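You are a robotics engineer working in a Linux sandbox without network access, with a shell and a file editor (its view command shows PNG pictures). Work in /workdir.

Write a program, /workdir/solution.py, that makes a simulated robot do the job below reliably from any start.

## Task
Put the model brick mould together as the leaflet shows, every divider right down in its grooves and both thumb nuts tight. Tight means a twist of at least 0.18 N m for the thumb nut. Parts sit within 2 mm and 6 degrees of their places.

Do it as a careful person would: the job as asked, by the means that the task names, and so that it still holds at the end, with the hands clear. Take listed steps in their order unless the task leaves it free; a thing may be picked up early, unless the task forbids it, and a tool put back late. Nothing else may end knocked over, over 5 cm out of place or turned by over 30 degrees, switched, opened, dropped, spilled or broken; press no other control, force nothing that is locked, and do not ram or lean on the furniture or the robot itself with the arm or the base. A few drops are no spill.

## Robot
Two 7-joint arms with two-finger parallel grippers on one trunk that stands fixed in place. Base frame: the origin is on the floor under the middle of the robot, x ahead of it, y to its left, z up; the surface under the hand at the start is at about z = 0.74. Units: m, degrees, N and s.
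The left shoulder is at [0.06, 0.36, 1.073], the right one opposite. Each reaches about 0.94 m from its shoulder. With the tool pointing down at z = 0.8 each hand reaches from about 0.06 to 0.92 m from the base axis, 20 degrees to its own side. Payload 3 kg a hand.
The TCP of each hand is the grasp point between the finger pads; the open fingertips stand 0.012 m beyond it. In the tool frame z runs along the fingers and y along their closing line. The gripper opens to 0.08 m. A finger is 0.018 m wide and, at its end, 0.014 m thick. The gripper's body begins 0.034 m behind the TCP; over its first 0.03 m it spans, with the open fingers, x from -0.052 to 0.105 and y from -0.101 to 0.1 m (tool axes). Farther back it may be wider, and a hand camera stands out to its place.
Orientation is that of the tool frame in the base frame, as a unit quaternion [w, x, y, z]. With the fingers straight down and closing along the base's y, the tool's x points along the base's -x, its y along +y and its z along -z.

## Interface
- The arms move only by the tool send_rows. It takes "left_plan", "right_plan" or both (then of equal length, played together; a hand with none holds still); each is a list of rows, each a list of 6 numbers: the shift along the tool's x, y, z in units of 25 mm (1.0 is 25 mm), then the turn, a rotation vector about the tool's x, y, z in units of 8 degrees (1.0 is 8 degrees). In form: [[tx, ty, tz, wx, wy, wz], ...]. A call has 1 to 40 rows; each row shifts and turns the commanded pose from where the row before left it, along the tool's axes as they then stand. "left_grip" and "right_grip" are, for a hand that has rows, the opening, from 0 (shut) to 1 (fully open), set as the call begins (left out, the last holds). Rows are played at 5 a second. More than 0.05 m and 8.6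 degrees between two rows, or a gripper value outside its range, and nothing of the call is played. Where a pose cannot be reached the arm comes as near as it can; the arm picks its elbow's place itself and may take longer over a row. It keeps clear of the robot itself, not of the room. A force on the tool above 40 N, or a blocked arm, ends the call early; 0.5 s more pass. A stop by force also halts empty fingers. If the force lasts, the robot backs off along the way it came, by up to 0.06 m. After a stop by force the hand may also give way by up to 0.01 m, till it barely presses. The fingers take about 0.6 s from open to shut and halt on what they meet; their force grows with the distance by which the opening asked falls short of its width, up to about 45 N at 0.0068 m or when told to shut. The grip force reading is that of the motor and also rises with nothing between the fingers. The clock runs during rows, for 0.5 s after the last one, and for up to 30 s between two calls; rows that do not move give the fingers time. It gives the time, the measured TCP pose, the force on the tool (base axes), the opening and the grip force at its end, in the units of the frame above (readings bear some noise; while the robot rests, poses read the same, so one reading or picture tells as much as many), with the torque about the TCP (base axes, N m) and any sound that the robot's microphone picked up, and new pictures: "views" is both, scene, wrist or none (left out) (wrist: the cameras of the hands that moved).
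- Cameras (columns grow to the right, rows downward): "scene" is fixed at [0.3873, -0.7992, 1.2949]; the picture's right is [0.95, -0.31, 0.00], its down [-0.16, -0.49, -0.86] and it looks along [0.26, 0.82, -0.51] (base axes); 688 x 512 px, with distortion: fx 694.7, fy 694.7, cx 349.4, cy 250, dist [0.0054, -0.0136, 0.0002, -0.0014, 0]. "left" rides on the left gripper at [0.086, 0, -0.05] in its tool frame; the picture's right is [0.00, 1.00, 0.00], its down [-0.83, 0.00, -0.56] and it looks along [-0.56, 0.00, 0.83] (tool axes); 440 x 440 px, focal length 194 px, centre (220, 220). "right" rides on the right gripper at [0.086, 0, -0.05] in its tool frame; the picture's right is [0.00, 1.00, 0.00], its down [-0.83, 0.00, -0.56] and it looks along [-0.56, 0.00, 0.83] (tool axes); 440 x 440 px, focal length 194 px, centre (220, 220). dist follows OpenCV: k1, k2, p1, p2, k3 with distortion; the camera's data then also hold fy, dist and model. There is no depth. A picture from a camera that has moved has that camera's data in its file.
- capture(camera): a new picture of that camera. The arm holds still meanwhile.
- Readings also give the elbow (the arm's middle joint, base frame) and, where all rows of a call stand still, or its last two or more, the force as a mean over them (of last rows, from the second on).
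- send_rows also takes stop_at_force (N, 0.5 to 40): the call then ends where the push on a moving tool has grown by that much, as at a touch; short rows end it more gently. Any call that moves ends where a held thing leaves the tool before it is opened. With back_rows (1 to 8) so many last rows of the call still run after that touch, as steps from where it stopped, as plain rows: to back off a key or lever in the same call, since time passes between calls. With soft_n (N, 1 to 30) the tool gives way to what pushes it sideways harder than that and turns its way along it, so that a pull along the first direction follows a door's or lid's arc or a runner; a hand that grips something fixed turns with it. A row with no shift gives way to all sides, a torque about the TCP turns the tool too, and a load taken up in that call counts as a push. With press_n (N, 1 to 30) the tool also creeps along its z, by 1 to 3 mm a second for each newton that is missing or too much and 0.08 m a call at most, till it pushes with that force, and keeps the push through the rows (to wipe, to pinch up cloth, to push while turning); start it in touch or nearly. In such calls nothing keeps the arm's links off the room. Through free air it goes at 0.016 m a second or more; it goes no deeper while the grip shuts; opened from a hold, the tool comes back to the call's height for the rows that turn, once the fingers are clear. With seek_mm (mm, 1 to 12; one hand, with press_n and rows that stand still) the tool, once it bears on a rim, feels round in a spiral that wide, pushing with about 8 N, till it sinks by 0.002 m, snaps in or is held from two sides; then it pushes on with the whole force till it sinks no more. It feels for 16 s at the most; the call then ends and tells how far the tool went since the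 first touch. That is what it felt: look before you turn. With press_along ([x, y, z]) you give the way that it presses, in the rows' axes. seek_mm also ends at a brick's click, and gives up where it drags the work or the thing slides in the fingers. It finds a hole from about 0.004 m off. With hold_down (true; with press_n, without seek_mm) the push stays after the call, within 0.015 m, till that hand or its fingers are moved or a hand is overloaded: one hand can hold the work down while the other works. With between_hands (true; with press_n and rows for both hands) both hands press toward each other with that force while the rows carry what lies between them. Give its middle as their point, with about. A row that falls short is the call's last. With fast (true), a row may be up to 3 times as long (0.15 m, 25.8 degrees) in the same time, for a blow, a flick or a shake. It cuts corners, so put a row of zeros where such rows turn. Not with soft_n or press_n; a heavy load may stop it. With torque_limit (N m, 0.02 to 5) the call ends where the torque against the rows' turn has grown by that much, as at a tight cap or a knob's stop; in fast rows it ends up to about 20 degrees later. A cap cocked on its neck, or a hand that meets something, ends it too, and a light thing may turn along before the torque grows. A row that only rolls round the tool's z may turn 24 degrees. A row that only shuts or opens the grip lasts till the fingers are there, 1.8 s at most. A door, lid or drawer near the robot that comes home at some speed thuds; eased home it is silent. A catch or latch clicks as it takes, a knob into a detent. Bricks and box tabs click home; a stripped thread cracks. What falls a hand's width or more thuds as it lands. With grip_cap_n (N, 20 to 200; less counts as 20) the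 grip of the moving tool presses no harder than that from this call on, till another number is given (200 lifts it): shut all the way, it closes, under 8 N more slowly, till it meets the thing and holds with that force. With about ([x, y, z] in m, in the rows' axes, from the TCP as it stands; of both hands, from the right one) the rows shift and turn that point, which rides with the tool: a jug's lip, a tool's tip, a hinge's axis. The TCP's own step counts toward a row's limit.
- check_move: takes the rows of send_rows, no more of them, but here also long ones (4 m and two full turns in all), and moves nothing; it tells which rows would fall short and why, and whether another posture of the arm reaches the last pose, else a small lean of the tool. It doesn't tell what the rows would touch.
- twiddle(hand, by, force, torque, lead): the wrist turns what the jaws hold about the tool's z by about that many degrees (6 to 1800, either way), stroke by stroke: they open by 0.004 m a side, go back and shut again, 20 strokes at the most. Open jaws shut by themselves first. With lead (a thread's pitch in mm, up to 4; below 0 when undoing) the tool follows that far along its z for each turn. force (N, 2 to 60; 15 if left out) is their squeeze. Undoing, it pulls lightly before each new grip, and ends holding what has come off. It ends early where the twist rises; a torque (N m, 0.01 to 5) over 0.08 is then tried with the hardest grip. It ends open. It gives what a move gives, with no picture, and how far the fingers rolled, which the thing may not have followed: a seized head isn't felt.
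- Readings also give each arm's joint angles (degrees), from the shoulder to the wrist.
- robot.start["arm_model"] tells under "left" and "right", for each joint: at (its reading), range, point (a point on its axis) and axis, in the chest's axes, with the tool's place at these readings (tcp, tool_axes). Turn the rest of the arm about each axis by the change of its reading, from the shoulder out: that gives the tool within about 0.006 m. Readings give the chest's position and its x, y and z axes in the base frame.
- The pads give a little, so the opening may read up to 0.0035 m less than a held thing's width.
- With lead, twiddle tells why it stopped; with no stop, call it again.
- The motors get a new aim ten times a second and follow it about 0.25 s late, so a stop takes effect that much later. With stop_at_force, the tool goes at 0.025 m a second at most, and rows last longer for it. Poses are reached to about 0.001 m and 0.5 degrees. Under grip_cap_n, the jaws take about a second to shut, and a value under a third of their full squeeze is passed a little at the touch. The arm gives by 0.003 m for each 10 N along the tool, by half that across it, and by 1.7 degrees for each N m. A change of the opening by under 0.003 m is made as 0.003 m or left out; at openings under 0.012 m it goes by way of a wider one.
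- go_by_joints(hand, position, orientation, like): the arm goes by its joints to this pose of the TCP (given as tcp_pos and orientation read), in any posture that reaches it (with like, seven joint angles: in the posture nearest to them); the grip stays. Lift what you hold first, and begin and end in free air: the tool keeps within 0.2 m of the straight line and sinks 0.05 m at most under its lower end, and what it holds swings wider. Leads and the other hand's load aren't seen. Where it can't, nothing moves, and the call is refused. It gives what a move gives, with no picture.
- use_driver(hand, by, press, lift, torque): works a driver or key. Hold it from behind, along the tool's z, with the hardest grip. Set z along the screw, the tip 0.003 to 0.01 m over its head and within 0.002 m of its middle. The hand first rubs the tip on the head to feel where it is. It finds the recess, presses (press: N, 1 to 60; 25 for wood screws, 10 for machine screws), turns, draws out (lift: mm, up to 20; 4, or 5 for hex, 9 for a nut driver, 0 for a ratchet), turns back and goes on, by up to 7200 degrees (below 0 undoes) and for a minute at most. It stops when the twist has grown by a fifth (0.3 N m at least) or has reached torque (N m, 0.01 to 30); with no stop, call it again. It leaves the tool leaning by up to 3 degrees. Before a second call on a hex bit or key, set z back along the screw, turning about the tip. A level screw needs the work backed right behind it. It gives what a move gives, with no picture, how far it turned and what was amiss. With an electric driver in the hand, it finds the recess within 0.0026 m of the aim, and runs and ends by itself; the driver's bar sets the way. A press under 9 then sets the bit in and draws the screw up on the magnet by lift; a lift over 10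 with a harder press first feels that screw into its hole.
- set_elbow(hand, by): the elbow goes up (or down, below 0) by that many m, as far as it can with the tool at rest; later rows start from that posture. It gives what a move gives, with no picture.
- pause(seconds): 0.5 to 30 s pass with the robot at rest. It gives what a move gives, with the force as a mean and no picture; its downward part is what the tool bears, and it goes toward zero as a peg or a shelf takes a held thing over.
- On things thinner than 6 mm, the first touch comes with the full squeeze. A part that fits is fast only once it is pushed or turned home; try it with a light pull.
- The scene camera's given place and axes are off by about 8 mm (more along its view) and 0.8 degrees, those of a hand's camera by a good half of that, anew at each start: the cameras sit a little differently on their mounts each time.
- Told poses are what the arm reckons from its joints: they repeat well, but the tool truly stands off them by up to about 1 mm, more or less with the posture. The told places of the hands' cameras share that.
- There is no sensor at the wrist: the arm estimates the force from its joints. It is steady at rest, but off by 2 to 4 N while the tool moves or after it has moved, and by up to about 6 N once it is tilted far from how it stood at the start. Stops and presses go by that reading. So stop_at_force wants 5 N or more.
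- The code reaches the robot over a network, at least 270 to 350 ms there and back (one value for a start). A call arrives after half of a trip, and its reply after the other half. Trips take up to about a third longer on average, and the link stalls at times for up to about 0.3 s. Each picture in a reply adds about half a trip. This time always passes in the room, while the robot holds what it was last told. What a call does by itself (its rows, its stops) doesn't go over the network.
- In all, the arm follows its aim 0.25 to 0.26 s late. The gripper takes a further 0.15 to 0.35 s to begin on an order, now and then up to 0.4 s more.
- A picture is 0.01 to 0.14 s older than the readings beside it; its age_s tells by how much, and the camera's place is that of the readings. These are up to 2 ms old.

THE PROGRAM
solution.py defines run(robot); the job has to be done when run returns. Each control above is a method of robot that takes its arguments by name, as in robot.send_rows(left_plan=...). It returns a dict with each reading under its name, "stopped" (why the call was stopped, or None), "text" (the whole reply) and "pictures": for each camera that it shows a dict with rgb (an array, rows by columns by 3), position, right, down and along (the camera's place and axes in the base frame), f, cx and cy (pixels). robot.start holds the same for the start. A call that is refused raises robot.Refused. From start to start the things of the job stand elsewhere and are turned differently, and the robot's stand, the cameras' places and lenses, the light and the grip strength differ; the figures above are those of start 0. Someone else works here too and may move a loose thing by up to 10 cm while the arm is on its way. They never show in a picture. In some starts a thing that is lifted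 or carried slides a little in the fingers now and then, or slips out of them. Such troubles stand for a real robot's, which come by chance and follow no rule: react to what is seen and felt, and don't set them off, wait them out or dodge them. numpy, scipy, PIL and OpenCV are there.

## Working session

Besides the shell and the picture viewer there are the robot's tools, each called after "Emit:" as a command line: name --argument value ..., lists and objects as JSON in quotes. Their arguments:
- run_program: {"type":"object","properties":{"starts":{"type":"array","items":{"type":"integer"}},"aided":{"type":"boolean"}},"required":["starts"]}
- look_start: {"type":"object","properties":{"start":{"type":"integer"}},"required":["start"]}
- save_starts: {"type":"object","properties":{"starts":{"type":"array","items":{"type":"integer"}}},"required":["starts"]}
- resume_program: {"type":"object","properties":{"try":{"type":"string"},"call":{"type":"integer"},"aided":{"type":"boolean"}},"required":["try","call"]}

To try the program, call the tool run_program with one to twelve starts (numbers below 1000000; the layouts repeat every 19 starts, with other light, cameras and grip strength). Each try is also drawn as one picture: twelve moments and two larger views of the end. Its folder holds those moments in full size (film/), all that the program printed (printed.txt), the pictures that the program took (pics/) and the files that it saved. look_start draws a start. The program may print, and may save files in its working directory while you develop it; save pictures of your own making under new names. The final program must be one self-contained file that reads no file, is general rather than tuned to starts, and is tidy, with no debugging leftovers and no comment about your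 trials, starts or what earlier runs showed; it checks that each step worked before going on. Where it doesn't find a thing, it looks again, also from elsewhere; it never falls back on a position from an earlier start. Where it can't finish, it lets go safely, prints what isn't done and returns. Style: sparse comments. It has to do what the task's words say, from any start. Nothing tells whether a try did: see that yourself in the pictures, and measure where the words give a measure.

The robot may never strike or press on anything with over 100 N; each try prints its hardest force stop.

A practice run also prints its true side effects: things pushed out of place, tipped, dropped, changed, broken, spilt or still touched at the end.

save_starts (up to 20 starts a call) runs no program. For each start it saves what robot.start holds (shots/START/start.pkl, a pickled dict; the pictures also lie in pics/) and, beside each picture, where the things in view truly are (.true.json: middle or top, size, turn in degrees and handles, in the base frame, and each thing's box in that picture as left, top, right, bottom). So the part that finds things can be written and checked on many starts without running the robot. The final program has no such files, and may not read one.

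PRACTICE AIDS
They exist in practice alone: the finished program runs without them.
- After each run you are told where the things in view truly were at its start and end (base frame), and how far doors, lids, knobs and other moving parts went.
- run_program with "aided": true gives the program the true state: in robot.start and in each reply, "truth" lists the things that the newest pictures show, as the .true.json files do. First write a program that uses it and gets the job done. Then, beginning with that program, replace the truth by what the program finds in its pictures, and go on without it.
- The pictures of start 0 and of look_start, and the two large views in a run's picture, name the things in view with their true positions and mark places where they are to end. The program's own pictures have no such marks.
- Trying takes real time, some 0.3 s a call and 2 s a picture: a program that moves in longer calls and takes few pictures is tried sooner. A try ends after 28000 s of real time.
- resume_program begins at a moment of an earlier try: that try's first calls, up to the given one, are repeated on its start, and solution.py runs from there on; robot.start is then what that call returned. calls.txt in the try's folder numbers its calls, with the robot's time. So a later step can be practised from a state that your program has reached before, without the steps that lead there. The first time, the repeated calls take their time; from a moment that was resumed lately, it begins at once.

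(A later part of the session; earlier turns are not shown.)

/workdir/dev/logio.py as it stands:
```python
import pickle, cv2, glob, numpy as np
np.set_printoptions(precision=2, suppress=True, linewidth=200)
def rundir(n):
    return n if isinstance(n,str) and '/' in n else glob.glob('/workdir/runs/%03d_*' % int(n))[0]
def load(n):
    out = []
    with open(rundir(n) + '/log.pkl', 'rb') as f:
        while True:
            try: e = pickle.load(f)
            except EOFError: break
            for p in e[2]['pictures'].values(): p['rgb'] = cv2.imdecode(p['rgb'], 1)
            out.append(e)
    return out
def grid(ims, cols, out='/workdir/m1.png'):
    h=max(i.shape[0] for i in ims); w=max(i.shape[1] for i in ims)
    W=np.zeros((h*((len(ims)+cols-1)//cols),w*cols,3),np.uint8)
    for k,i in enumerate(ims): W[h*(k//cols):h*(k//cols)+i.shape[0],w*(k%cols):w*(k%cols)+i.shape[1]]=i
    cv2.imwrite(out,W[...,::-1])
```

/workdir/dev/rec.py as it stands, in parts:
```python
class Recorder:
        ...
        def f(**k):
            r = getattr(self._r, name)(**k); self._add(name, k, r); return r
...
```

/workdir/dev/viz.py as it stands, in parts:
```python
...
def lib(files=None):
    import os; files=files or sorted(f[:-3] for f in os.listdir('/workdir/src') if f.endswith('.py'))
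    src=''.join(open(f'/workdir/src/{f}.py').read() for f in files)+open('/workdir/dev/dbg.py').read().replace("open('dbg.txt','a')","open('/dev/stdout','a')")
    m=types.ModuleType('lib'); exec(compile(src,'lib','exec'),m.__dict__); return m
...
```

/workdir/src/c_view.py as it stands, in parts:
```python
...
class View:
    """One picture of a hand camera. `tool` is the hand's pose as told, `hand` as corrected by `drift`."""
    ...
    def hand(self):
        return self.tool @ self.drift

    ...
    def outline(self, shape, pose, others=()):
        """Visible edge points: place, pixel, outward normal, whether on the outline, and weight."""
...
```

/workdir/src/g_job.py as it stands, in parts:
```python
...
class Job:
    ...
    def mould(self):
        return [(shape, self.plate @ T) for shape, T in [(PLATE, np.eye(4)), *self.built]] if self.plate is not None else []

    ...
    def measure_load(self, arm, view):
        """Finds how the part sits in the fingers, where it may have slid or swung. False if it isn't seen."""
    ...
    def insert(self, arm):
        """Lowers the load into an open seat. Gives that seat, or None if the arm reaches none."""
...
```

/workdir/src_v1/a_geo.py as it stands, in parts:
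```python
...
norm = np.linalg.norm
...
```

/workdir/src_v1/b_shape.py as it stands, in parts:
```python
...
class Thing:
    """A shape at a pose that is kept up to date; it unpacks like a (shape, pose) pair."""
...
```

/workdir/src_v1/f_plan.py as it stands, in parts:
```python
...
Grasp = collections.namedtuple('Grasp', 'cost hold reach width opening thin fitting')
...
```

```bash
cd /workdir; grep -h 'setup\|mould' runs/011_start31/dbg.txt | head; echo; for s in 35 29; do echo == $s; grep -v 'found\|search\|stop\|board' runs/011_start$s/dbg.txt | sed -n '1,34p' | cut -c1-170; done; grep -v 'found\|search\|stop\|board' runs/011_start29/dbg.txt | grep -A22 -m1 '== rail' | cut -c1-170
```

```text
setup right 0.83490205 [668.3  83.7 740.6] -92.00 [-0.5  2.   5.3  0.1 -0.2 -0.4] [0.3 0.3 0.4 0.5]
setup left 0.81919336 [668.7  84.3 740.8] -92.02 [-3.5 -4.1 -4.6 -0.1 -0.5 -0. ] [0.3 0.4 0.2 0.4]
setup left 0.7821573 [669.1  84.3 742.4] -91.89 [-3.8 -4.  -4.4 -0.1 -0.4 -0.1] [0.3 0.4 0.2 0.4]
setup left 0.81741875 [669.4  84.4 742.2] -91.71 [-4.1 -4.1 -4.4 -0.2 -0.3 -0.2] [0.3 0.4 0.2 0.4]
setup left 0.7734449 [669.4  84.3 742.1] -91.75 [-4.1 -4.  -4.4 -0.1 -0.3 -0.1] [0.3 0.4 0.2 0.4]

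== 35
setup right 0.8685209 [674.8 109.3 740.9] -75.15 [ -2.2  -3.2 -11.5  -0.3   0.2  -0.1] [0.3 0.3 0.3 0.4]
setup left 0.8791085 [674.4 107.2 739.8] -75.34 [ 1.9 -8.4 -7.2 -0.4  0.  -0. ] [0.3 0.4 0.2 0.4]
leaflet [884. 128. 740.] 0.00
== spine left direct 71.20
pick spine left 36 True q 0.85 [ 1.9  0.4  0.6 -0.   0.  -0.3] hand [802.9 393.4 775.5 -95.1   0.2   0. ] open 20 [ 0.  0. 26.]
  near q 0.85 0.84 [ 1.  -0.2  0.9 -0.3  0.   0. ] [ 0.1 -0.1  0.3  0.   0.  -0. ]
  shut left 0.9 3.80 rival 0.86
  load 44 [ 0.1  0.2 -1.3  0.2  0.5  0.1] q 0.50
  plate [-1.3 -0.4 -0.1  0.   0.   0.1] q 0.65 | plate err [-0.3 -0.  -0.1] rel err [-0.4  0.6  2. ] true [-24.   -0.9  83. ]
  load 46 [ 0.2  0.2 -1.4  0.   0.6  0.1] q 0.54
  plate [0.2 0.2 0.1 0.1 0.  0. ] q 0.45 | plate err [-0.1  0.2  0. ] rel err [-0.4  0.2  2.2] true [-0.  0. 32.]
  load 49 [ 0.3  0.2 -1.6 -0.  -0.   0.1] q 0.43
  plate [ 0.9  0.1  0.  -0.1  0.  -0. ] q 0.31 | plate err [0.8 0.3 0. ] rel err [-1.4 -0.   2.4] true [-0. -0. 27.]
  depth [-1.4 -0.   3.7] F [-0.9, 0.1, 4.2]
  load 51 [ 0.4  0.2 -1.6 -0.1  1.1  0.2] q 0.45
  plate [-0.1  0.1 -0.   0.  -0.   0.1] q 0.30 | plate err [0.7 0.4 0. ] rel err [-1.6  0.3  2.4] true [-0. -0. 25.]
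  depth [-1.7  0.3  1.7] F [-1.1, -0.5, 8.3]
  load 53 [ 0.6  0.2 -1.7 -0.2  1.4 -0. ] q 0.44
  plate [-0.   0.   0.2  0.   0.  -0. ] q 0.30 | plate err [0.7 0.4 0.3] rel err [-1.7  0.6  2.4] true [-0. -0. 25.]
  depth [-1.7  0.5  1.7] F [-4.2, 1.1, 11.5]
  load 56 [ 0.3  0.2 -1.4 -0.2  0.9  0. ] q 0.53
  plate [-0.8 -0.1 -0.3  0.  -0.1 -0. ] q 0.63 | plate err [-0.1  0.3 -0. ] rel err [-0.2  0.5  1.6] true [-22.8  -0.2  79. ]
  load 58 [ 0.4  0.2 -1.6 -0.1  1.2  0.1] q 0.50
  plate [-0.1  0.2  0.1  0.   0.   0. ] q 0.48 | plate err [-0.2  0.4  0.1] rel err [-0.6 -0.1  2.4] true [-0.  0. 32.]
  load 61 [ 0.5  0.2 -1.7 -0.2  0.8  0.1] q 0.50
  plate [ 1.   0.1  0.1 -0.1 -0.   0. ] q 0.30 | plate err [0.9 0.5 0.1] rel err [-0.9  0.1  1.9] true [-0. -0. 28.]
  depth [-1.   0.1  4.2] F [0.4, -0.6, 3.1]
  load 63 [ 0.5  0.2 -1.7 -0.2  0.8  0.1] q 0.49
  plate [-0.2 -0.2  0.2  0.1  0.  -0. ] q 0.32 | plate err [0.7 0.3 0.3] rel err [-1.6 -0.3  1.5] true [ 0.2  1.  28. ]
  depth [-1.3  0.7  3.8] F [-2.6, 0.7, 8.2]
  load 65 [ 0.5  0.2 -1.7 -0.1  2.3  0.3] q 0.46
  plate [ 0.  -0.  -0.2 -0.  -0.  -0. ] q 0.34 | plate err [0.7 0.3 0.1] rel err [-1.5  0.6  2.4] true [-0. -0. 25.]
  depth [-1.5  0.6  1.7] F [-3.5, 1.7, 9.2]
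  load 68 [ 0.5  0.2 -1.7  0.2  2.4  0.2] q 0.55
== 29
setup right 0.8480132 [674.5 101.1 740.4] -101.21 [-0.9  3.9 -4.1 -0.3 -0.2  0.2] [ 0.4  0.3  0.3 -0.2]
setup right 0.8413511 [676.6 101.4 740.3] -100.82 [-1.6  3.7 -3.7 -0.4  0.1  0. ] [0.4 0.4 0.4 0.3]
setup left 0.8495269 [677.5 101.9 739.9] -101.24 [ 3.  -0.8 -0.4 -0.  -0.1 -0.1] [0.4 0.5 0.3 0.5]
leaflet [880.   87.9 740. ] 2.00
== spine left direct 94.80
pick spine left 46 True q 0.82 [ 1.2  0.6 -0.1 -0.1  0.  -0.2] hand [785.2 380.6 776.  -98.    0.2   0. ] open 20 [ 0.  0. 26.]
  near q 0.92 0.85 [-0.2 -0.3  0.6  0.1  0.1 -0. ] [-0.2 -0.2  0.7 -0.   0.1  0.1]
  shut left 0.6 3.90 rival 0.84
  load 54 [-0.2  0.1  0.1  0.   0.1  0.1] q 0.46
  plate [-0.7 -0.1 -0.6 -0.   0.   0.2] q 0.64 | plate err [-1.6 -0.9 -0.5] rel err [-0.1 -0.4  0.6] true [-24.6   0.3  84. ]
  load 56 [-0.2  0.2 -1.  -0.   0.3  0.1] q 0.36
  load 56 [-0.2  0.2 -1.1 -0.4  0.4  0.1] q 0.37
  plate [ 0.1 -0.   0.5 -0.   0.1 -0.1] q 0.52 | plate err [-1.5 -0.9 -0.1] rel err [0.  0.2 1.8] true [-0.1 -0.  34. ]
  load 59 [-0.2  0.1 -1.   0.1  0.2  0.2] q 0.40
  load 59 [-0.2  0.1 -1.   0.3  0.3  0.2] q 0.40
  plate [ 0.7  0.  -0.1  0.  -0.  -0.1] q 0.32 | plate err [-0.8 -0.9 -0.2] rel err [-0.9  0.4  1.9] true [-0.  0. 25.]
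  depth [-0.9  0.4  1.2] F [-1.3, 2.7, 8.6]
judge spine 62 [ 0.2  0.   0.2 -0.6 -0.2  0.1] apart 0.6 q [0.28, 0.07, 0.03] | plate err [-0.8 -0.9 -0.2] rel err [0.2 0.  0.9] true [-0.  0. 25.]
judge spine 66 [-0.1  0.2 -0.6 -0.1  0.1  0.1] apart 0.8 q [0.41, 0.1, -0.01] | plate err [-0.8 -0.9 -0.2] rel err [-0.1  0.2  0.1] true [-0.  0. 25.]
== rail right direct 62.20
pick rail right 69 True q 0.76 [5.1 0.4 1.6 0.  0.  0.3] hand [ 746.6 -174.   775.5   94.6    0.     0. ] open 28 [ 0.   0.  28.5]
  near q 0.81 0.76 [ 0.3 -0.3  0.5 -0.  -0.  -0. ] [ 0.3 -0.2  0.2 -0.  -0.  -0. ]
  shut left 3.8 11.70 rival 0.96
  load 77 [ 0.2 -0.   0.2 -0.1 -0.1 -0.2] q 0.93
  plate [ 4.1  1.   0.  -0.1 -0.1  0.4] q 0.51 | plate err [ 3.3  0.1 -0.1] rel err [ 1.2 -0.2  0.1] true [ 19.4 -26.9  84. ]
  load 79 [ 0.2 -0.  -0.2 -0.1  0.1 -0.2] q 0.64
  plate [-0.1  0.3 -0.  -0.1  0.  -0. ] q 0.40 | plate err [ 3.2  0.4 -0.1] rel err [ 2.  -0.9  0.7] true [ -1.4 -24.8  34. ]
  load 82 [ 0.2 -0.  -0.7 -0.1 -0.5 -0.4] q 0.52
  plate [ 0.2  0.3 -0.3  0.   0.  -0.1] q 0.29 | plate err [ 3.4  0.7 -0.5] rel err [ 0.9 -0.4  1.1] true [ -1.3 -24.8  28. ]
  depth [-0.4 -0.1  3.3] F [-5.4, -3.5, 6.0]
  load 84 [ 0.1 -0.  -1.1 -0.1 -1.  -0.5] q 0.52
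  plate [ 0.   0.4 -0.5  0.  -0.1 -0.2] q 0.30 | plate err [ 3.4  1.  -1. ] rel err [ 0.9 -0.8  1.8] true [ -1.2 -24.7  28. ]
  depth [-0.4 -0.5  4.1] F [-4.2, -2.9, 7.7]
  load 86 [ 0.1 -0.1 -1.8 -0.1 -0.5 -0.5] q 0.53
== rail right direct 62.20
pick rail right 69 True q 0.76 [5.1 0.4 1.6 0.  0.  0.3] hand [ 746.6 -174.   775.5   94.6    0.     0. ] open 28 [ 0.   0.  28.5]
  near q 0.81 0.76 [ 0.3 -0.3  0.5 -0.  -0.  -0. ] [ 0.3 -0.2  0.2 -0.  -0.  -0. ]
  shut left 3.8 11.70 rival 0.96
  load 77 [ 0.2 -0.   0.2 -0.1 -0.1 -0.2] q 0.93
  plate [ 4.1  1.   0.  -0.1 -0.1  0.4] q 0.51 | plate err [ 3.3  0.1 -0.1] rel err [ 1.2 -0.2  0.1] true [ 19.4 -26.9  84. ]
  load 79 [ 0.2 -0.  -0.2 -0.1  0.1 -0.2] q 0.64
  plate [-0.1  0.3 -0.  -0.1  0.  -0. ] q 0.40 | plate err [ 3.2  0.4 -0.1] rel err [ 2.  -0.9  0.7] true [ -1.4 -24.8  34. ]
  load 82 [ 0.2 -0.  -0.7 -0.1 -0.5 -0.4] q 0.52
  plate [ 0.2  0.3 -0.3  0.   0.  -0.1] q 0.29 | plate err [ 3.4  0.7 -0.5] rel err [ 0.9 -0.4  1.1] true [ -1.3 -24.8  28. ]
  depth [-0.4 -0.1  3.3] F [-5.4, -3.5, 6.0]
  load 84 [ 0.1 -0.  -1.1 -0.1 -1.  -0.5] q 0.52
  plate [ 0.   0.4 -0.5  0.  -0.1 -0.2] q 0.30 | plate err [ 3.4  1.  -1. ] rel err [ 0.9 -0.8  1.8] true [ -1.2 -24.7  28. ]
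  depth [-0.4 -0.5  4.1] F [-4.2, -2.9, 7.7]
  load 86 [ 0.1 -0.1 -1.8 -0.1 -0.5 -0.5] q 0.53
  plate [ 0.  -0.1  0.1  0.1  0.   0.1] q 0.28 | plate err [ 3.5  0.9 -0.8] rel err [ 1.4 -0.8  3. ] true [ -1.3 -24.7  25. ]
  depth [ 0.1 -0.5  2.3] F [-6.5, -4.8, 7.6]
  load 89 [ 0.1 -0.1 -1.3 -0.1 -0.4 -0.5] q 0.90
  plate [-0.1 -0.8  1.1 -0.  -0.   0.3] q 0.51 | plate err [3.4 0.1 0.2] rel err [ 1.4 -0.5  1.2] true [ 27.  -24.5  77. ]
  load 91 [ 0.1 -0.1 -1.8 -0.  -0.5 -0.5] q 0.62
  plate [ 0.   0.3 -0.3 -0.1  0.1 -0.1] q 0.40 | plate err [ 3.4  0.4 -0. ] rel err [ 1.4 -0.6  2.1] true [ -1.4 -24.8  34. ]
  load 94 [ 0.1 -0.1 -2.1  0.  -0.8 -0.4] q 0.54
  plate [-0.2  0.1 -0.3 -0.  -0.1 -0.2] q 0.32 | plate err [ 3.3  0.5 -0.3] rel err [ 1.2 -0.5  2.6] true [ -1.3 -24.8  29. ]
```

```bash
cd /workdir; export OMP_NUM_THREADS=1 OPENBLAS_NUM_THREADS=1; cat > dev/st.py <<'E'
import sys; sys.path.insert(0,'/workdir/dev')
from viz import *
m=lib(); np.set_printoptions(precision=1,suppress=True,linewidth=200)
SH={s.name:s for s in m.PARTS}
def rawlog(d):
    out=[]
    with open(d+'/log.pkl','rb') as f:
        while True:
            try: out.append(pickle.load(f))
            except EOFError: return out
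def view_at(L,tag,arm,gap=None):
    r=L[tag][2]; (h,p),=r['pictures'].items()
    if gap is None: gap=next(L[i][2][h+'_finger_gap'] for i in range(tag,-1,-1) if h+'_finger_gap' in L[i][2])*1000
    v=m.View(arm,{**p,'rgb':cv2.imdecode(p['rgb'],1)},gap); v.tag=tag; v.truth=r.get('truth'); return v
def states(d,L=None):
    L=L or rawlog(d); out=[]
    with open(d+'/state.pkl','rb') as f:
        while True:
            try: s=types.SimpleNamespace(**pickle.load(f))
            except EOFError: return out
            s.L=L; s.dir=d; s.start=int(d.split('start')[1]); out.append(s)
def revive(s):
    arm=types.SimpleNamespace(name=s.arm,mount=s.mount,bias=s.bias,table_colour=s.colour,grasp=m.Grasp(*s.grasp) if s.grasp else None,load=m.Thing(SH[s.shape],s.load) if s.load is not None else None)
    V=[]
    for tag,gap,ld in s.views:
        V.append(view_at(s.L,tag,arm,gap)); V[-1].load=[(SH[n],T) for n,T in ld]
    job=m.Job.__new__(m.Job); job.plate=s.plate; job.built=[(SH[n],T) for n,T in s.built]; job.loose=[m.Thing(SH[n],T) for n,T in s.loose]; job.fixed=[]
    return job,arm,V
m.dump=lambda *a,**k:None
RUNS=sorted(d for d in glob.glob('/workdir/runs/011_start*') if glob.glob(d+'/state.pkl'))
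E
cat > dev/st1.py <<'E'
from st import *
import re,collections
acc=collections.defaultdict(list)
num=lambda t:np.array([float(x) for x in re.findall(r'-?\d+\.?\d*',t)])
for d in RUNS:
    S=[s for s in states(d) if s.kind=='both']; lines=[l for l in open(d+'/dbg.txt') if l.startswith('  plate')]
    for s,l in zip(S,lines):
        if 'rel err' not in l: continue
        pe=num(l.split('plate err')[1].split('rel')[0]); re_=num(l.split('rel err')[1].split('true')[0]); tr=num(l.split('true')[1])
        r=s.L[s.views[-1][0]][2]['pictures'][s.arm]; sg=np.sign(-np.array(r['down'])@s.plate[:3,0])
        stage='near2' if len(s.views)==2 else 'aloft' if tr[2]>68 else 'down'
        acc[s.shape,stage,s.start,s.arm[0]].append(np.r_[pe*[sg,sg,1],re_*[sg,sg,1]])
for sh in SH:
    for st in ('aloft','near2','down'):
        ks=[k for k in acc if k[:2]==(sh,st)]
        A=np.array([np.mean(acc[k],0) for k in ks])
        print(sh,st,'plate',A[:,:3].mean(0),A[:,:3].std(0),'rel',A[:,3:].mean(0),A[:,3:].std(0),'| x',{f'{k[2]}{k[3]}':round(float(a[3]),1) for k,a in zip(ks,A)} if st=='near2' else '', {f'{k[2]}{k[3]}':round(float(a[5]),1) for k,a in zip(ks,A)} if st=='down' else '')
E
cd dev; python3 st1.py
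```

```text
spine aloft plate [ 0.8  0.2 -0.4] [0.9 0.5 0.2] rel [ 0.6 -0.   2.2] [0.4 0.3 1.2] | x  
spine near2 plate [ 0.8  0.2 -0.1] [0.9 0.6 0.1] rel [ 0.3 -0.1  2.5] [0.4 0.2 1. ] | x {'19l': 0.4, '20l': -0.4, '22l': 0.8, '22r': 0.2, '26l': -0.2, '27l': 0.0, '27r': 0.8, '29l': 0.0, '35l': 0.2, '35r': 1.0} 
spine down plate [ 0.2  0.2 -0.1] [0.9 0.6 0.2] rel [ 1.2 -0.2  2.7] [0.4 0.3 1.5] | x  {'19l': 1.6, '20l': 2.2, '22l': 5.4, '22r': 0.6, '26l': 2.0, '27l': 4.9, '27r': 2.0, '29l': 1.9, '35l': 2.3, '35r': 4.5}
rail aloft plate [ 0.7 -0.3 -0.2] [1.6 0.8 0.2] rel [0.5 0.1 1.3] [0.6 0.3 0.1] | x  
rail near2 plate [ 0.6 -0.3  0.1] [1.7 0.8 0.1] rel [0.7 0.1 1.4] [0.8 0.3 0.3] | x {'19r': 0.3, '20r': 1.0, '22r': 0.1, '26r': 2.1, '27r': -0.2, '29r': 0.8} 
rail down plate [ 0.6 -0.1 -0.1] [1.7 0.9 0.4] rel [ 0.6 -0.   1.7] [0.6 0.5 0.7] | x  {'19r': 1.2, '20r': 1.7, '22r': 2.4, '26r': 1.0, '27r': 1.1, '29r': 2.9}
divider aloft plate [ 0.9 -0.2  0.2] [0.9 0.6 0.2] rel [-0.1 -0.   0.5] [0.1 0.4 0.1] | x  
divider near2 plate [ 1.  -0.2  0.2] [0.9 0.6 0.2] rel [-0.1 -0.1  0.5] [0.1 0.2 0.1] | x {'19l': 0.0, '20l': -0.1, '22l': -0.3, '26l': -0.1, '27l': 0.1} 
divider down plate [ 1.1 -0.4  0.6] [0.8 0.6 0.2] rel [-0.2  0.1  0.4] [0.2 0.3 0.2] | x  {'19l': 0.4, '20l': 0.5, '22l': 0.6, '26l': 0.0, '27l': 0.4}
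bar aloft plate [-0.4 -0.3  0.4] [0.7 0.8 0.1] rel [-0.  -0.  -0.2] [1.2 0.5 1. ] | x  
bar near2 plate [-0.1 -0.3  0.4] [0.9 0.8 0.1] rel [-1.1  0.2 -0.6] [1.3 0.6 0.7] | x {'19r': -0.2, '19l': -2.0, '20r': -0.3, '22r': -1.1, '22l': -3.2, '26r': -1.6, '27r': -1.8, '27l': 1.3} 
bar down plate [-0.1 -0.3  0.5] [0.9 0.8 0.1] rel [-1.4 -0.  -1. ] [1.4 0.6 0.8] | x  {'19r': -0.5, '19l': -1.2, '20r': -0.6, '22r': -0.8, '22l': -2.4, '26r': -1.9, '27r': -0.9, '27l': 0.1}
nut aloft plate [-0.2 -0.1  0.3] [0.8 0.9 0.3] rel [ 0.2 -0.   0.1] [0.7 0.4 0.3] | x  
nut near2 plate [-0.  -0.1  0.4] [0.9 1.  0.3] rel [ 0.  -0.1 -0.2] [0.4 0.7 0.1] | x {'19r': -0.1, '19l': -0.2, '20r': -0.1, '22r': 0.2, '22l': 0.6, '26r': -0.1, '27r': -0.7, '27l': 0.4} 
nut down plate [ 0.1 -0.1  0.5] [0.6 1.  0.2] rel [-0.2 -0.2 -0.3] [0.6 0.6 0.3] | x  {'19r': -0.2, '19l': -0.7, '20r': -0.4, '22r': 0.1, '22l': -0.6, '26r': -0.1, '27r': 0.0, '27l': -0.2}
```

```bash
cd /workdir/dev; export OMP_NUM_THREADS=1 OPENBLAS_NUM_THREADS=1; grep -v 'found\|search\|stop\|board' ../runs/011_start22/dbg.txt | grep -A16 -m1 '== bar' | cut -c1-170;  cat > st2.py <<'E'
from st import *
ims=[]
for d in [d for d in RUNS if d[-2:] in ('22','26','27')]:
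    S=[s for s in states(d) if s.kind=='both' and s.shape=='bar']
    for s in (S[1],S[2]):
        job,arm,V=revive(s); v=V[-1]; job.measure_load(arm,v); v.load=[]
        a=cv2.resize(v.rgb[190:340,100:340],None,fx=2.7,fy=2.7,interpolation=cv2.INTER_CUBIC); a=(255*(a/255.)**0.6).astype(np.uint8)
        _,uv,n,rim,_=v.outline(m.BAR,v.hand@arm.load.pose,job.mould())
        for u in (uv-[100,190]+.5)*2.7-.5: cv2.circle(a,(int(u[0]*8),int(u[1]*8)),5,(255,0,0),-1,cv2.LINE_AA,3)
        ims.append(a)
grid(ims,2)
E
python3 st2.py
```

```text
== bar right direct 488.00
pick bar right 309 True q 0.92 [-0.4  0.9 -0.3  0.   0.  -0.1] hand [ 641.6 -145.4  761.1   89.     0.     0. ] open 80 [ 0.  0. 13.]
  near q 0.91 0.88 [ 0.1 -0.8 -0.2 -0.   0.   0.3] [ 0.   0.1  0.3  0.   0.  -0. ]
  shut left 2.0 73.10 rival 1.00
  load 317 [-0.2  0.1  1.4 -0.2  2.   0.2] q 0.62
  plate [ 0.5  1.1 -0.2 -0.   0.1 -0.1] q 0.53 | plate err [0.9 0.6 0.3] rel err [ 0.2 -0.3  0. ] true [121.9  -0.6  74. ]
  load 319 [-0.5  0.1  1.6 -0.2  1.9 -0. ] q 0.52
  plate [ 0.8  0.1  0.2 -0.  -0.   0. ] q 0.53 | plate err [1.8 0.7 0.5] rel err [-1.1  0.3 -0.1] true [98.1  0.1 62. ]
  load 322 [-0.6  0.1  1.7 -0.3  1.8 -0.1] q 0.60
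  plate [-0.   0.1  0.1  0.   0.   0.1] q 0.45 | plate err [1.8 0.8 0.5] rel err [-1.7 -0.  -0.8] true [98.1  0.  41. ]
  depth [-1.6  0.  -0.6] F [-2.2, 0.4, 7.8]
judge bar 325 [-0.1  0.  -0.3 -0.1 -0.4 -0.2] apart 0.7 q [0.54] | plate err [1.8 0.8 0.5] rel err [ 0.2 -1.1  0.4] true [97.7  1.  40. ]
== bar left direct 701.80
pick bar left 330 True q 0.67 [-0.6  1.1 -0.2  0.  -0.   0.3] hand [ 640.5 -202.8  762.8  -91.    -0.   -15. ] open 80 [ 0.   2.8 14.8]
  near q 0.76 0.60 [ 0.2 -1.3 -0.1  0.   0.  -0.1] [-0.2  0.1  0.6  0.   0.  -0.2]
  shut left 2.1 73.10 rival 1.00
  load 338 [-0.9  0.   1.6 -0.1  0.6  0. ] q 0.37
  load 319 [-0.5  0.1  1.6 -0.2  1.9 -0. ] q 0.52
  load 322 [-0.6  0.1  1.7 -0.3  1.8 -0.1] q 0.60
  load 253 [-0.2  0.2  1.5 -0.  -0.2  0.4] q 0.48
  load 256 [-0.3  0.2  1.3 -0.1  0.2  0.7] q 0.45
  load 313 [-0.7  0.1  2.   0.1  2.2 -0.2] q 0.55
  load 316 [-0.8  0.1  2.1  0.1  1.9 -0.2] q 0.56
```

View /workdir/m1.png

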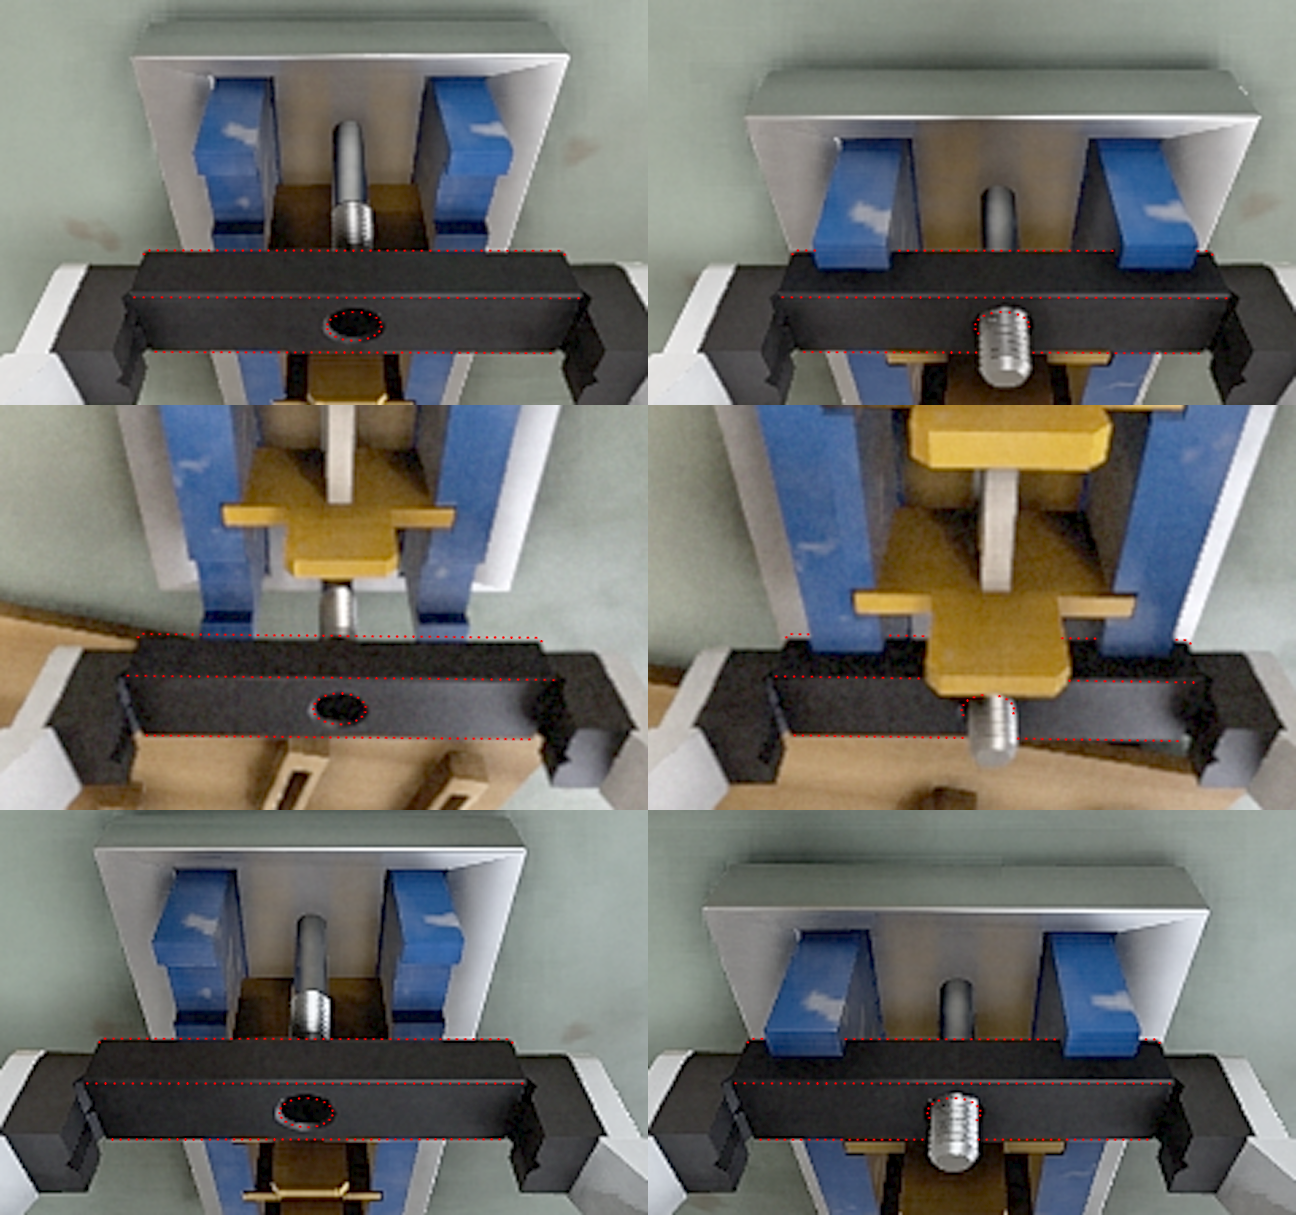

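```bash
cd /workdir/dev; export OMP_NUM_THREADS=1 OPENBLAS_NUM_THREADS=1; cat > st3.py <<'E'
import re,glob,sys,numpy as np
num=lambda t:np.array([float(x) for x in re.findall(r'-?\d+\.?\d*',t)])
Z=dict(spine=25,rail=25,divider=35,bar=40,nut=63)
for d in sorted(glob.glob('/workdir/runs/%s_*'%sys.argv[1])):
    out='';prev=''
    for l in open(d+'/dbg.txt'):
        if l.startswith('=='): sh=l.split()[1]; out+=('\n ' if sh!='divider' else ' ')+sh[0]+l.split()[2][0]+('' if 'direct' in l else '*')+':'; n=0
        if l.startswith('  depth'):
            e=num(l.split('F')[0]); t=num(prev.split('true')[1]) if 'true' in prev else [0,0,np.nan]
            out+=('/' if n%3==0 and n else ' ')+'%.0f(%.1f%s)'%(t[2]-Z[sh],e[2],'x' if np.hypot(*e[:2])>2 else ''); n+=1
        if l.startswith('nudge'): out+=' NUDGE'
        prev=l
    print(d[-7:],'|'.join(x[:150] for x in out.split('\n')))
E
python3 st3.py 011; cat ../runs/011_*/dbg.txt | grep -B1 -A2 nudge | cut -c1-150
```

```text
start19 | sl: 0(0.9)| rr: 1(1.1) NUDGE| rr: 3(3.2) 3(3.1) 3(3.1)/2(2.8) 0(1.1) dl: 0(0.2) dl: 1(-0.2) dl: 1(1.0) dl: 0(-0.1) dl: 0(0.7)| br: 1(-0.2)| bl: 18(16.5) 18(16.1) 18(16.1)/18(15.9) 18(15.8) 18(15.8)/18(15.9) 18(15.9) 18(15.9)/18(15.7) 18(15.7) 18(15.8x)| bl: 5(3.8) 1(-0.3)| nr: 3(7.2)| nr*:| nl: 3(6.7)
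start20 | sl:| sl: 3(4.7) 2(3.7) 0(1.4)/0(1.2)| rr: 2(3.0) -0(0.9) NUDGE| rr: 0(0.8) NUDGE dl: 0(0.6) dl: 0(0.0) dl: 0(0.1) dl: 0(0.0) dl: 1(0.4)| br: 1(-0.6)| br: 1(-0.3)| nr: 3(7.3)| nr: 3(6.6)
start22 | sl: 3(7.1) 3(7.3) 3(7.2)/0(5.0) 0(4.7) 0(4.9)/0(4.9) 0(4.9) 0(4.9)/1(5.2) 0(4.9) 0(5.0)| sr: 1(0.9)| rr: -0(1.7) 0(2.0) 0(2.2)/2(3.8) 2(3.1) 0(1.7)/0(2.2) 0(1.9) 0(1.9)/-0(1.1) NUDGE| rr: 0(1.0) dl: 0(0.5) dl: -0(0.2) dl: 0(-0.1) dl: 0(-0.0) dl: 0(0.2)| br: 1(-0.6)| bl: 18(16.2) 18(15.9) 18(15.7x)/18(15.4) 18(15.4) 18(15.4)/18(15.4) 18(15.3) 18(15.4)/18(15.4) 18(15.3) 18(15.3x)| bl: 18(14.8) 18(14.7) 18(14.6)/18(14.5) 18(14.5) 18(14.4)/18(14.4) 18(14.2) 18(14.3)/18(14.2) 18(14.2) 18(14.2)| bl: 18(14.7) 18(14.6) 18(14.5)/18(14.5) 18(14.4) 18(14.5)/18(14.4) 18(14.4) 18(14.5)/18(14.3) 18(14.5) 18(14.5x)| bl: 18(16.3) 18(16.2) 1(-1.2)| nr: 3(7.4)| nr*:| nl: 3(6.8)
start26 | sl: 0(1.4) 0(1.3)| rr: 3(3.3) 3(3.4) 3(3.3)/5(5.2) 3(2.9) 3(2.8)/3(3.1) 3(2.7) 0(0.8) NUDGE| rr: 0(1.0) dl: 1(0.3) dl: 0(0.2) dl: 1(-0.1) dl: 1(0.3) dl: 0(0.2)| br: 0(-0.7)| br: 18(15.9) 18(16.0) 18(15.8)/18(15.8) 18(15.4) 18(15.4)/18(15.3) 18(15.0) 18(14.9x)/18(14.9) 18(14.7) 7(3.8x)| br: 18(16.3) 1(-0.8)| nr: 3(7.5)| nr: 3(7.0)
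start27 | sl: 0(2.6) 0(3.7) 0(3.8)/0(4.2) 0(4.0) 0(4.6)/0(4.2) 0(5.0) 0(5.5)/0(4.5) 0(4.2) 0(4.2)| sr: 3(3.6) 0(1.5) 0(1.4)/2(3.5) 0(1.4) 0(1.5)/0(1.3)| rr: 1(1.1) NUDGE| rr: 0(0.9) NUDGE dl: 0(0.2) dl: 0(0.5) dl: 1(0.2) dl: 1(0.1) dl: 0(0.4)| br: 1(-0.6)| br*:| bl: 1(0.4)| nr:| nr: 3(7.4)| nr*:| nl: 3(7.2)
start29 | sl: 0(1.2)| rr: 3(3.3) 3(4.1) 0(2.3)/4(5.8) 3(4.6) 3(4.5)/0(2.5) 0(2.8) 0(2.9)/1(2.9) 0(3.0) 0(3.0)| rr:| rr: 4(6.3) 0(2.5) -0(2.0)/0(2.2) 0(2.4) 0(2.9)/2(3.9) 0(2.5) 0(2.7)/3(3.8) 0(2.5) 0(2.2)| rr: 2(3.9) 0(2.2) 0(2.1)/2(4.5) 2(4.4) 0(2.7)/1(2.0) 0(2.5) 0(2.6)/0(2.5) 0(2.5) 0(1.9)| rr: 5(6.3) 0(2.4) 0(2.7)/3(4.3) 3(4.8) 3(4.3)/1(2.4) 0(2.4) 0(2.3)/0(2.5) 0(2.4) 0(2.4)| rr: 3(4.5) 3(4.3) 3(4.9)/0(2.4) 0(2.7) 0(2.4)/4(6.2) 2(4.4) 0(2.1)/0(2.3) 0(2.4) 0(2.3)
start31 
start35 | sl: 2(3.7) 0(1.7) 0(1.7)/3(4.2) 3(3.8) 0(1.7)/2(3.5) 0(2.4) 0(1.6)/0(1.6) 0(1.5) 0(1.6)| sr: 3(6.1) 0(4.2) 0(4.2)/1(4.3) 0(4.3) 0(4.3)/0(4.4) 0(4.4) 0(4.4)/0(4.5) 0(4.6) 0(4.6)| sr: 0(2.3) 0(3.9) 0(4.0)/3(6.4) 0(4.2) 0(4.2x)/0(4.6) 0(4.2x) 0(4.2x)/0(4.3) 0(4.2) 0(4.2)| sr: 3(4.4) 3(5.1) 3(5.0)/3(5.7) 3(6.8) 3(6.9)/3(6.6) 3(6.8) 2(6.8)/3(7.1) 0(4.7) 0(4.7)| sr: 3(6.9) 0(4.3) 0(4.3)/3(4.6) 2(3.9) 2(4.1)/2(4.0) 0(4.4) 0(4.5)/0(4.5) 0(4.5) 0(4.8)
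judge spine 79 [  0.8   3.2   1.1 -12.    0.3   0.1] apart 6.4 q [0.2, 0.3, -0.0] | plate err [-0.7 -1.   0.2] rel err [-0.1  0.5  0.8] true [ 0.9  2.
nudge right [ 0.9  6.2 41. ] [729.7 -13.9 820.9  64.5 -34.9  -0. ]
judge spine 85 [ 0.8 -0.3 -0.6 -0.2 -0.1  0. ] apart 1.2 q [0.5, 0.05, 0.04] | plate err [-0.7 -1.   0.2] rel err [0.4 0.6 0.1] true [ 0.4 -0.9 25. ]
== rail right direct 206.60
--
judge spine 97 [  0.6   3.1   1.1 -12.9  -0.   -0. ] apart 6.5 q [0.13, 0.32, -0.04] | plate err [-1.  -0.5  0.1] rel err [0.9 1.1 0.7] true [-0.3  1.
nudge right [ 0.6  6.3 40.9] [768.2 -48.  820.7  82.6 -34.9  -0. ]
judge spine 103 [ 0.6 -0.2 -0.2  0.1  0.2 -0.1] apart 0.9 q [0.46, 0.07, 0.1] | plate err [-1.  -0.5  0.1] rel err [0.5 0.9 0.5] true [ 0.1 -1.1 25. ]
== rail right direct 254.50
--
judge spine 125 [ 0.3 -3.1  0.5 13.7  0.1 -0.1] apart 6.7 q [0.09, -0.07, 0.41] | plate err [-0.9 -0.9  0.3] rel err [ 0.9 -0.   0.2] true [-0.6 -3.1 
nudge right [ 0.3 -6.5 40.3] [743.4 -45.  820.5  82.3 -35.1   0. ]
judge spine 131 [ 0.9  0.1 -1.   0.2  0.1 -0. ] apart 1.5 q [0.47, 0.04, 0.01] | plate err [-0.9 -0.9  0.3] rel err [ 0.9  0.1 -0.3] true [ 0.  0. 25.
== divider left direct 189.80
--
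judge spine 177 [  0.1   2.8  -0.1 -13.4  -0.1  -0. ] apart 6.2 q [0.04, 0.3, -0.1] | plate err [1.2 0.7 0.1] rel err [ 0.2 -0.3 -0.4] true [-0.1  3.1
nudge right [ 0.1  6.1 39.7] [699.   39.  819.5  69.7 -34.8  -0. ]
judge spine 183 [-0.  -0.4 -0.5 -0.2 -0.   0. ] apart 0.7 q [0.39, 0.08, 0.0] | plate err [1.2 0.7 0.1] rel err [-0.  -0.3  0.2] true [-0.  -0.1 25. ]
== rail right direct 433.50
--
judge spine 109 [  0.9   2.9   0.4 -13.4   0.1   0. ] apart 6.4 q [0.15, 0.35, -0.06] | plate err [ 1.  -0.6 -0. ] rel err [0.2 0.  0. ] true [ 0.7  2
nudge left [ 0.9  6.3 40.2] [716.9 -37.1 819.9 -77.4  34.9  -0. ]
judge spine 116 [0.3 0.1 1.1 1.1 0.1 0.1] apart 1.3 q [0.41, 0.01, 0.11] | plate err [ 1.  -0.6 -0. ] rel err [0.3 0.1 1.8] true [ 0. -0. 25.]
== rail right direct 278.60
--
judge spine 165 [  0.1   3.    0.8 -13.3  -0.2  -0. ] apart 6.5 q [0.21, 0.36, 0.02] | plate err [-0.2  0.5  0.1] rel err [ 0.4 -0.1  0.5] true [-0.4 
nudge right [ 0.   6.3 40.6] [761.   26.5 820.7  83.2 -35.1   0. ]
judge spine 171 [ 0.1 -0.3 -0.4 -0.5 -0.2  0.1] apart 0.9 q [0.48, 0.07, 0.01] | plate err [-0.2  0.5  0.1] rel err [ 0.1 -0.4  0.3] true [ 0.   0.1 2
== rail right direct 394.70
--
judge spine 193 [-0.  -3.2  0.  13.6 -0.3  0. ] apart 6.7 q [0.12, -0.03, 0.41] | plate err [-0.8  0.2  0.1] rel err [-0.4 -0.2 -0.3] true [ 0.4 -2.9 
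nudge right [-0.1 -6.6 39.8] [736.8  30.  819.7  83.1 -35.1   0. ]
judge spine 199 [ 0.6  0.2 -0.7 -0.  -0.1 -0. ] apart 1.1 q [0.5, 0.16, 0.06] | plate err [-0.8  0.2  0.1] rel err [-0.4 -0.   0. ] true [ 1.   0.2 25
== divider left direct 245.40
```

```bash
cd /workdir/dev; cat > st4.py <<'E'
import re,glob,sys,numpy as np,collections
np.set_printoptions(precision=2,suppress=True,linewidth=200)
num=lambda t:np.array([float(x) for x in re.findall(r'-?\d+\.?\d*',t)])
A=collections.defaultdict(list)
for d in sorted(glob.glob('/workdir/runs/%s_*'%sys.argv[1])):
    for l in open(d+'/dbg.txt'):
        if l.startswith('judge'):
            sh=l.split()[1]; o=num(l.split('[')[1].split(']')[0]); ap=float(l.split('apart')[1].split()[0]); q=num(l.split(' q ')[1].split(']')[0])
            A[sh].append(np.r_[o,ap,q.max()])
            if ap>1.6 or q.max()<0.25: print(d[-2:],l[:150].strip())
for sh,a in A.items():
    a=np.array(a); print(sh,len(a),'mean',a.mean(0),'\n   sd',a.std(0),'minq',a[:,-1].min())
E
python3 st4.py 011; grep -h twiddle ../runs/011_start{19,20}/dbg.txt | cut -c1-150
```

```text
19 judge spine 79 [  0.8   3.2   1.1 -12.    0.3   0.1] apart 6.4 q [0.2, 0.3, -0.0] | plate err [-0.7 -1.   0.2] rel err [-0.1  0.5  0.8] true [ 0.9  2.
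20 judge spine 97 [  0.6   3.1   1.1 -12.9  -0.   -0. ] apart 6.5 q [0.13, 0.32, -0.04] | plate err [-1.  -0.5  0.1] rel err [0.9 1.1 0.7] true [-0.3  1.
20 judge spine 125 [ 0.3 -3.1  0.5 13.7  0.1 -0.1] apart 6.7 q [0.09, -0.07, 0.41] | plate err [-0.9 -0.9  0.3] rel err [ 0.9 -0.   0.2] true [-0.6 -3.1
22 judge spine 177 [  0.1   2.8  -0.1 -13.4  -0.1  -0. ] apart 6.2 q [0.04, 0.3, -0.1] | plate err [1.2 0.7 0.1] rel err [ 0.2 -0.3 -0.4] true [-0.1  3.1
26 judge spine 109 [  0.9   2.9   0.4 -13.4   0.1   0. ] apart 6.4 q [0.15, 0.35, -0.06] | plate err [ 1.  -0.6 -0. ] rel err [0.2 0.  0. ] true [ 0.7  2
26 judge spine 139 [ 0.6 -0.5  2.1  0.1 -0.8 -0.1] apart 3.4 q [0.45, 0.07, 0.09] | plate err [-0.4 -1.  -0.1] rel err [ 0.6 -0.5  2.8] true [-0.  0. 25.
26 judge bar 259 [ 0.6 -0.9 -0.5 -1.5  0.2  0.7] apart 1.7 q [0.51] | plate err [ 1.2 -1.1  0.4] rel err [0.2 0.1 0.2] true [-97.3   0.5  40. ]
27 judge spine 165 [  0.1   3.    0.8 -13.3  -0.2  -0. ] apart 6.5 q [0.21, 0.36, 0.02] | plate err [-0.2  0.5  0.1] rel err [ 0.4 -0.1  0.5] true [-0.4
27 judge spine 193 [-0.  -3.2  0.  13.6 -0.3  0. ] apart 6.7 q [0.12, -0.03, 0.41] | plate err [-0.8  0.2  0.1] rel err [-0.4 -0.2 -0.3] true [ 0.4 -2.9
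27 judge nut 435 [ 0.4  0.  -0.  -0.9  0.8 -0. ] apart 0.6 q [0.24] | plate err [1.2 1.2 0.3] rel err [-0.9 -0.6  0.7] true [-96.7   0.7  58. ]
29 judge spine 131 [ 0.1  0.2  2.2  0.3 -0.8  0.2] apart 3.4 q [0.43, 0.04, 0.02] | plate err [ 4.6  0.6 -0.8] rel err [0.1 0.2 2.9] true [-0. -0. 25.]
29 judge spine 140 [ 0.6  0.3 -1.9  0.8  0.8  0.1] apart 3.2 q [0.42, 0.05, -0.0] | plate err [ 4.6  0.6 -0.8] rel err [ 0.6  0.3 -1.2] true [-0. -0. 25.
29 judge spine 212 [ 0.2  0.3  1.8  0.3 -0.6  0.1] apart 2.8 q [0.43, 0.04, 0.01] | plate err [ 4.2  0.6 -0.7] rel err [0.2 0.3 2.5] true [ 0. -0. 25.]
29 judge spine 276 [ 0.3  0.2  1.9  0.4 -0.4  0.1] apart 2.7 q [0.43, 0.04, 0.02] | plate err [ 5.5  0.3 -0.4] rel err [-0.7  0.1  2.6] true [ 1.   0.1 2
29 judge spine 340 [-0.   0.2  2.1  0.  -1.1  0.1] apart 3.7 q [0.44, 0.05, 0.03] | plate err [ 3.9  0.8 -0.9] rel err [-0.   0.2  2.8] true [-0. -0. 25.
spine 34 mean [ 0.25  0.26  0.18 -1.17 -0.09  0.02  2.44  0.42] 
   sd [0.36 1.38 0.98 5.89 0.35 0.08 2.25 0.06] minq 0.28
rail 10 mean [-0.02 -0.11  0.07  0.13 -0.01  0.01  0.65  0.6 ] 
   sd [0.29 0.17 0.16 0.43 0.1  0.13 0.19 0.03] minq 0.55
divider 25 mean [ 0.26 -0.04  0.22 -0.04 -0.1   0.14  0.58  0.44] 
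   sd [0.18 0.22 0.17 0.31 0.24 0.23 0.21 0.08] minq 0.33
bar 10 mean [ 0.35 -0.21 -0.41 -0.09  0.18 -0.01  1.23  0.46] 
   sd [0.35 0.57 0.14 0.94 0.42 0.37 0.32 0.1 ] minq 0.26
nut 10 mean [-0.07 -0.09 -0.55 -0.75 -0.24  0.    1.19  0.45] 
   sd [0.62 0.17 0.23 1.38 1.56 0.   0.32 0.11] minq 0.24
  twiddle 843.00 1060.00 None [652.6 -64.8 815. ]
  twiddle 904.60 900.00 None [652.2 -64.5 811.5]
  twiddle 942.00 250.00 the twist at the wrist rose to the torque asked for [651.9 -64.6 811.2]
  twiddle 1084.90 1040.00 None [736.9 110.2 817.2]
  twiddle 1147.40 890.00 None [736.7 110.5 815.2]
  twiddle 1209.80 592.00 the twist at the wrist rose to the torque asked for [737.3 110.8 812.6]
  twiddle 721.50 1050.00 None [ 710.  -120.3  815.4]
  twiddle 785.10 900.00 None [ 709.2 -121.   812. ]
  twiddle 821.20 246.00 the twist at the wrist rose to the torque asked for [ 707.9 -121.6  810.6]
  twiddle 932.70 1050.00 None [734.1  71.6 817.5]
  twiddle 995.90 900.00 None [728.5  73.6 815.2]
  twiddle 1031.80 215.00 the twist at the wrist rose to the torque asked for [727.5  73.5 814.7]
```

```bash
cd /workdir/dev; export OMP_NUM_THREADS=1 OPENBLAS_NUM_THREADS=1; cat > st5.py <<'E'
from st import *
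import collections
C=collections.Counter()
for d in RUNS:
    out=[]
    for s in states(d):
        if s.kind!='both' or s.shape not in('spine','rail') or len(s.views)>1: continue
        tag=s.views[0][0]; T=s.L[tag][2]['truth']; r=s.L[tag-1][2]; k=s.L[tag-1][1]
        if not('stop_at_force' in k or 'press_n' in k): continue
        p=[t for t in T if t['name']=='mould plate'][0]; tcp=np.array(r[s.arm+'_tcp_pos'])
        q=min([t for t in T if t['name'].endswith(s.shape)],key=lambda t:np.linalg.norm(t['centre']-tcp))
        sp=[t for t in T if t['name'].endswith('spine')]
        R=s.plate[:3,:3]; sg=np.sign(-np.array(s.L[tag][2]['pictures'][s.arm]['down'])@R[:,0]); R=R*[sg,sg,1]
        ft=tuple(int(round(z*1000))-753 for z in q['foot_top_z']); C[s.shape,ft[0],ft[1]-29]+=1
        if ft[1]-29>1 and len(out)<7: out.append('%s%s %d ft%d,%d F%s M%s sp%s'%(s.shape[0],'P' if 'press_n' in k else 'f',tag,ft[0],ft[1]-29,np.array(r[s.arm+'_ft_force'])@R,np.round(np.array(r[s.arm+'_torque'])@R,2).tolist(),sp[0]['tilt'] if sp else ''))
    print(d[-2:],*out,sep='\n  ')
print(sorted(C.items()))
E
python3 st5.py
```

```text
19
  rf 100 ft0,4 F[ 2.4 -1.5  1.3] M[0.02, 0.25, 0.18] sp0
  rP 102 ft0,4 F[ 3.8 -3.4  5.7] M[0.07, 0.31, 0.14] sp0
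  rP 104 ft0,4 F[ 6.1 -4.2  9.8] M[0.04, -0.13, 0.06] sp0
  rf 112 ft0,3 F[ 0.6  0.3 -0.5] M[0.02, -0.06, 0.01] sp0
20
  sf 53 ft0,5 F[ 0.9 -1.1  0.6] M[0.42, 0.12, -0.14] sp2
  sP 55 ft0,4 F[2.  4.3 9.4] M[0.34, -0.04, -0.04] sp2
  rf 88 ft0,4 F[-0.9  1.1  0.8] M[-0.31, -0.24, 0.07] sp0
22
  sf 49 ft0,5 F[ 1.1 -0.   0.3] M[0.05, -0.05, -0.0] sp2
  sP 51 ft0,5 F[ 2.1  3.8 10.1] M[0.15, -0.01, 0.1] sp2
  sP 53 ft0,5 F[ 2.5  4.8 10.6] M[0.08, -0.04, -0.05] sp2
  rf 146 ft0,4 F[1.7 0.2 0.8] M[-0.07, 0.08, 0.09] sp0
  rP 148 ft0,4 F[ 5.2 -2.6  7.9] M[-0.07, 0.13, 0.16] sp0
26
  rf 74 ft0,5 F[-0.7 -1.6  2.4] M[0.12, -0.24, -0.05] sp0
  rP 76 ft0,5 F[ 1.1 -3.9  7.1] M[0.13, 0.01, 0.0] sp0
  rP 78 ft0,5 F[ 0.9 -5.   9.4] M[0.08, -0.08, 0.05] sp0
  rf 86 ft4,4 F[ 0.6 -0.8  1.1] M[-0.05, -0.01, -0.06] sp0
  rP 88 ft0,4 F[ 4.6 -5.   7.8] M[-0.03, 0.04, 0.02] sp0
  rP 90 ft0,4 F[ 3.7 -4.2  7.7] M[-0.11, -0.07, 0.04] sp0
  rf 98 ft0,5 F[ 1.3 -0.7  0.4] M[-0.02, 0.22, 0.08] sp0
27
  sf 112 ft0,4 F[ 3.3 -0.2  8.7] M[-0.21, -0.19, 0.11] sp1
  sf 124 ft0,4 F[ 3.5 -2.7  8.9] M[0.02, 0.06, 0.2] sp1
29
  rf 82 ft0,5 F[ 4.5 -4.7  6. ] M[0.1, 0.27, 0.22] sp0
  rP 84 ft0,5 F[ 3.6 -3.6  7.7] M[0.11, 0.03, 0.29] sp0
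  rf 94 ft3,4 F[ 1.6 -0.7 -0.6] M[0.1, 0.17, 0.33] sp0
  rP 96 ft0,4 F[ 6.6 -4.   8.1] M[-0.17, 0.06, 0.52] sp0
  rP 98 ft0,4 F[ 6.5 -4.9  8. ] M[-0.15, -0.14, 0.33] sp0
  rf 163 ft3,3 F[-0.8  0.8 -2.1] M[0.05, -0.06, 0.1] sp0
  rf 187 ft0,3 F[-0.4  0.2 -2.2] M[-0.0, -0.08, 0.1] sp0
35
  sf 49 ft0,4 F[0.3 0.8 4.2] M[-0.05, 0.0, 0.09] sp1
  sf 61 ft0,5 F[-0.7 -0.2  3.1] M[0.14, 0.02, 0.22] sp2
  sP 63 ft0,4 F[1.3 2.3 8.2] M[0.03, -0.04, 0.2] sp1
  sf 73 ft0,4 F[ 2.9  3.5 13.3] M[-0.0, 0.02, 0.35] sp1
  sf 112 ft0,4 F[-0.7 -0.   0.7] M[0.03, -0.16, -0.03] sp1
  sf 186 ft0,4 F[-0.8 -1.8  0.5] M[0.33, -0.21, 0.03] sp1
  sf 236 ft0,5 F[-0.  -2.5  9.1] M[0.16, 0.04, -0.06] sp2
[(('rail', 0, 0), 57), (('rail', 0, 3), 3), (('rail', 0, 4), 21), (('rail', 0, 5), 6), (('rail', 3, 3), 1), (('rail', 3, 4), 2), (('rail', 4, 4), 2), (('spine', 0, 0), 71), (('spine', 0, 1), 1), (('spine', 0, 4), 16), (('spine', 0, 5), 12)]
```

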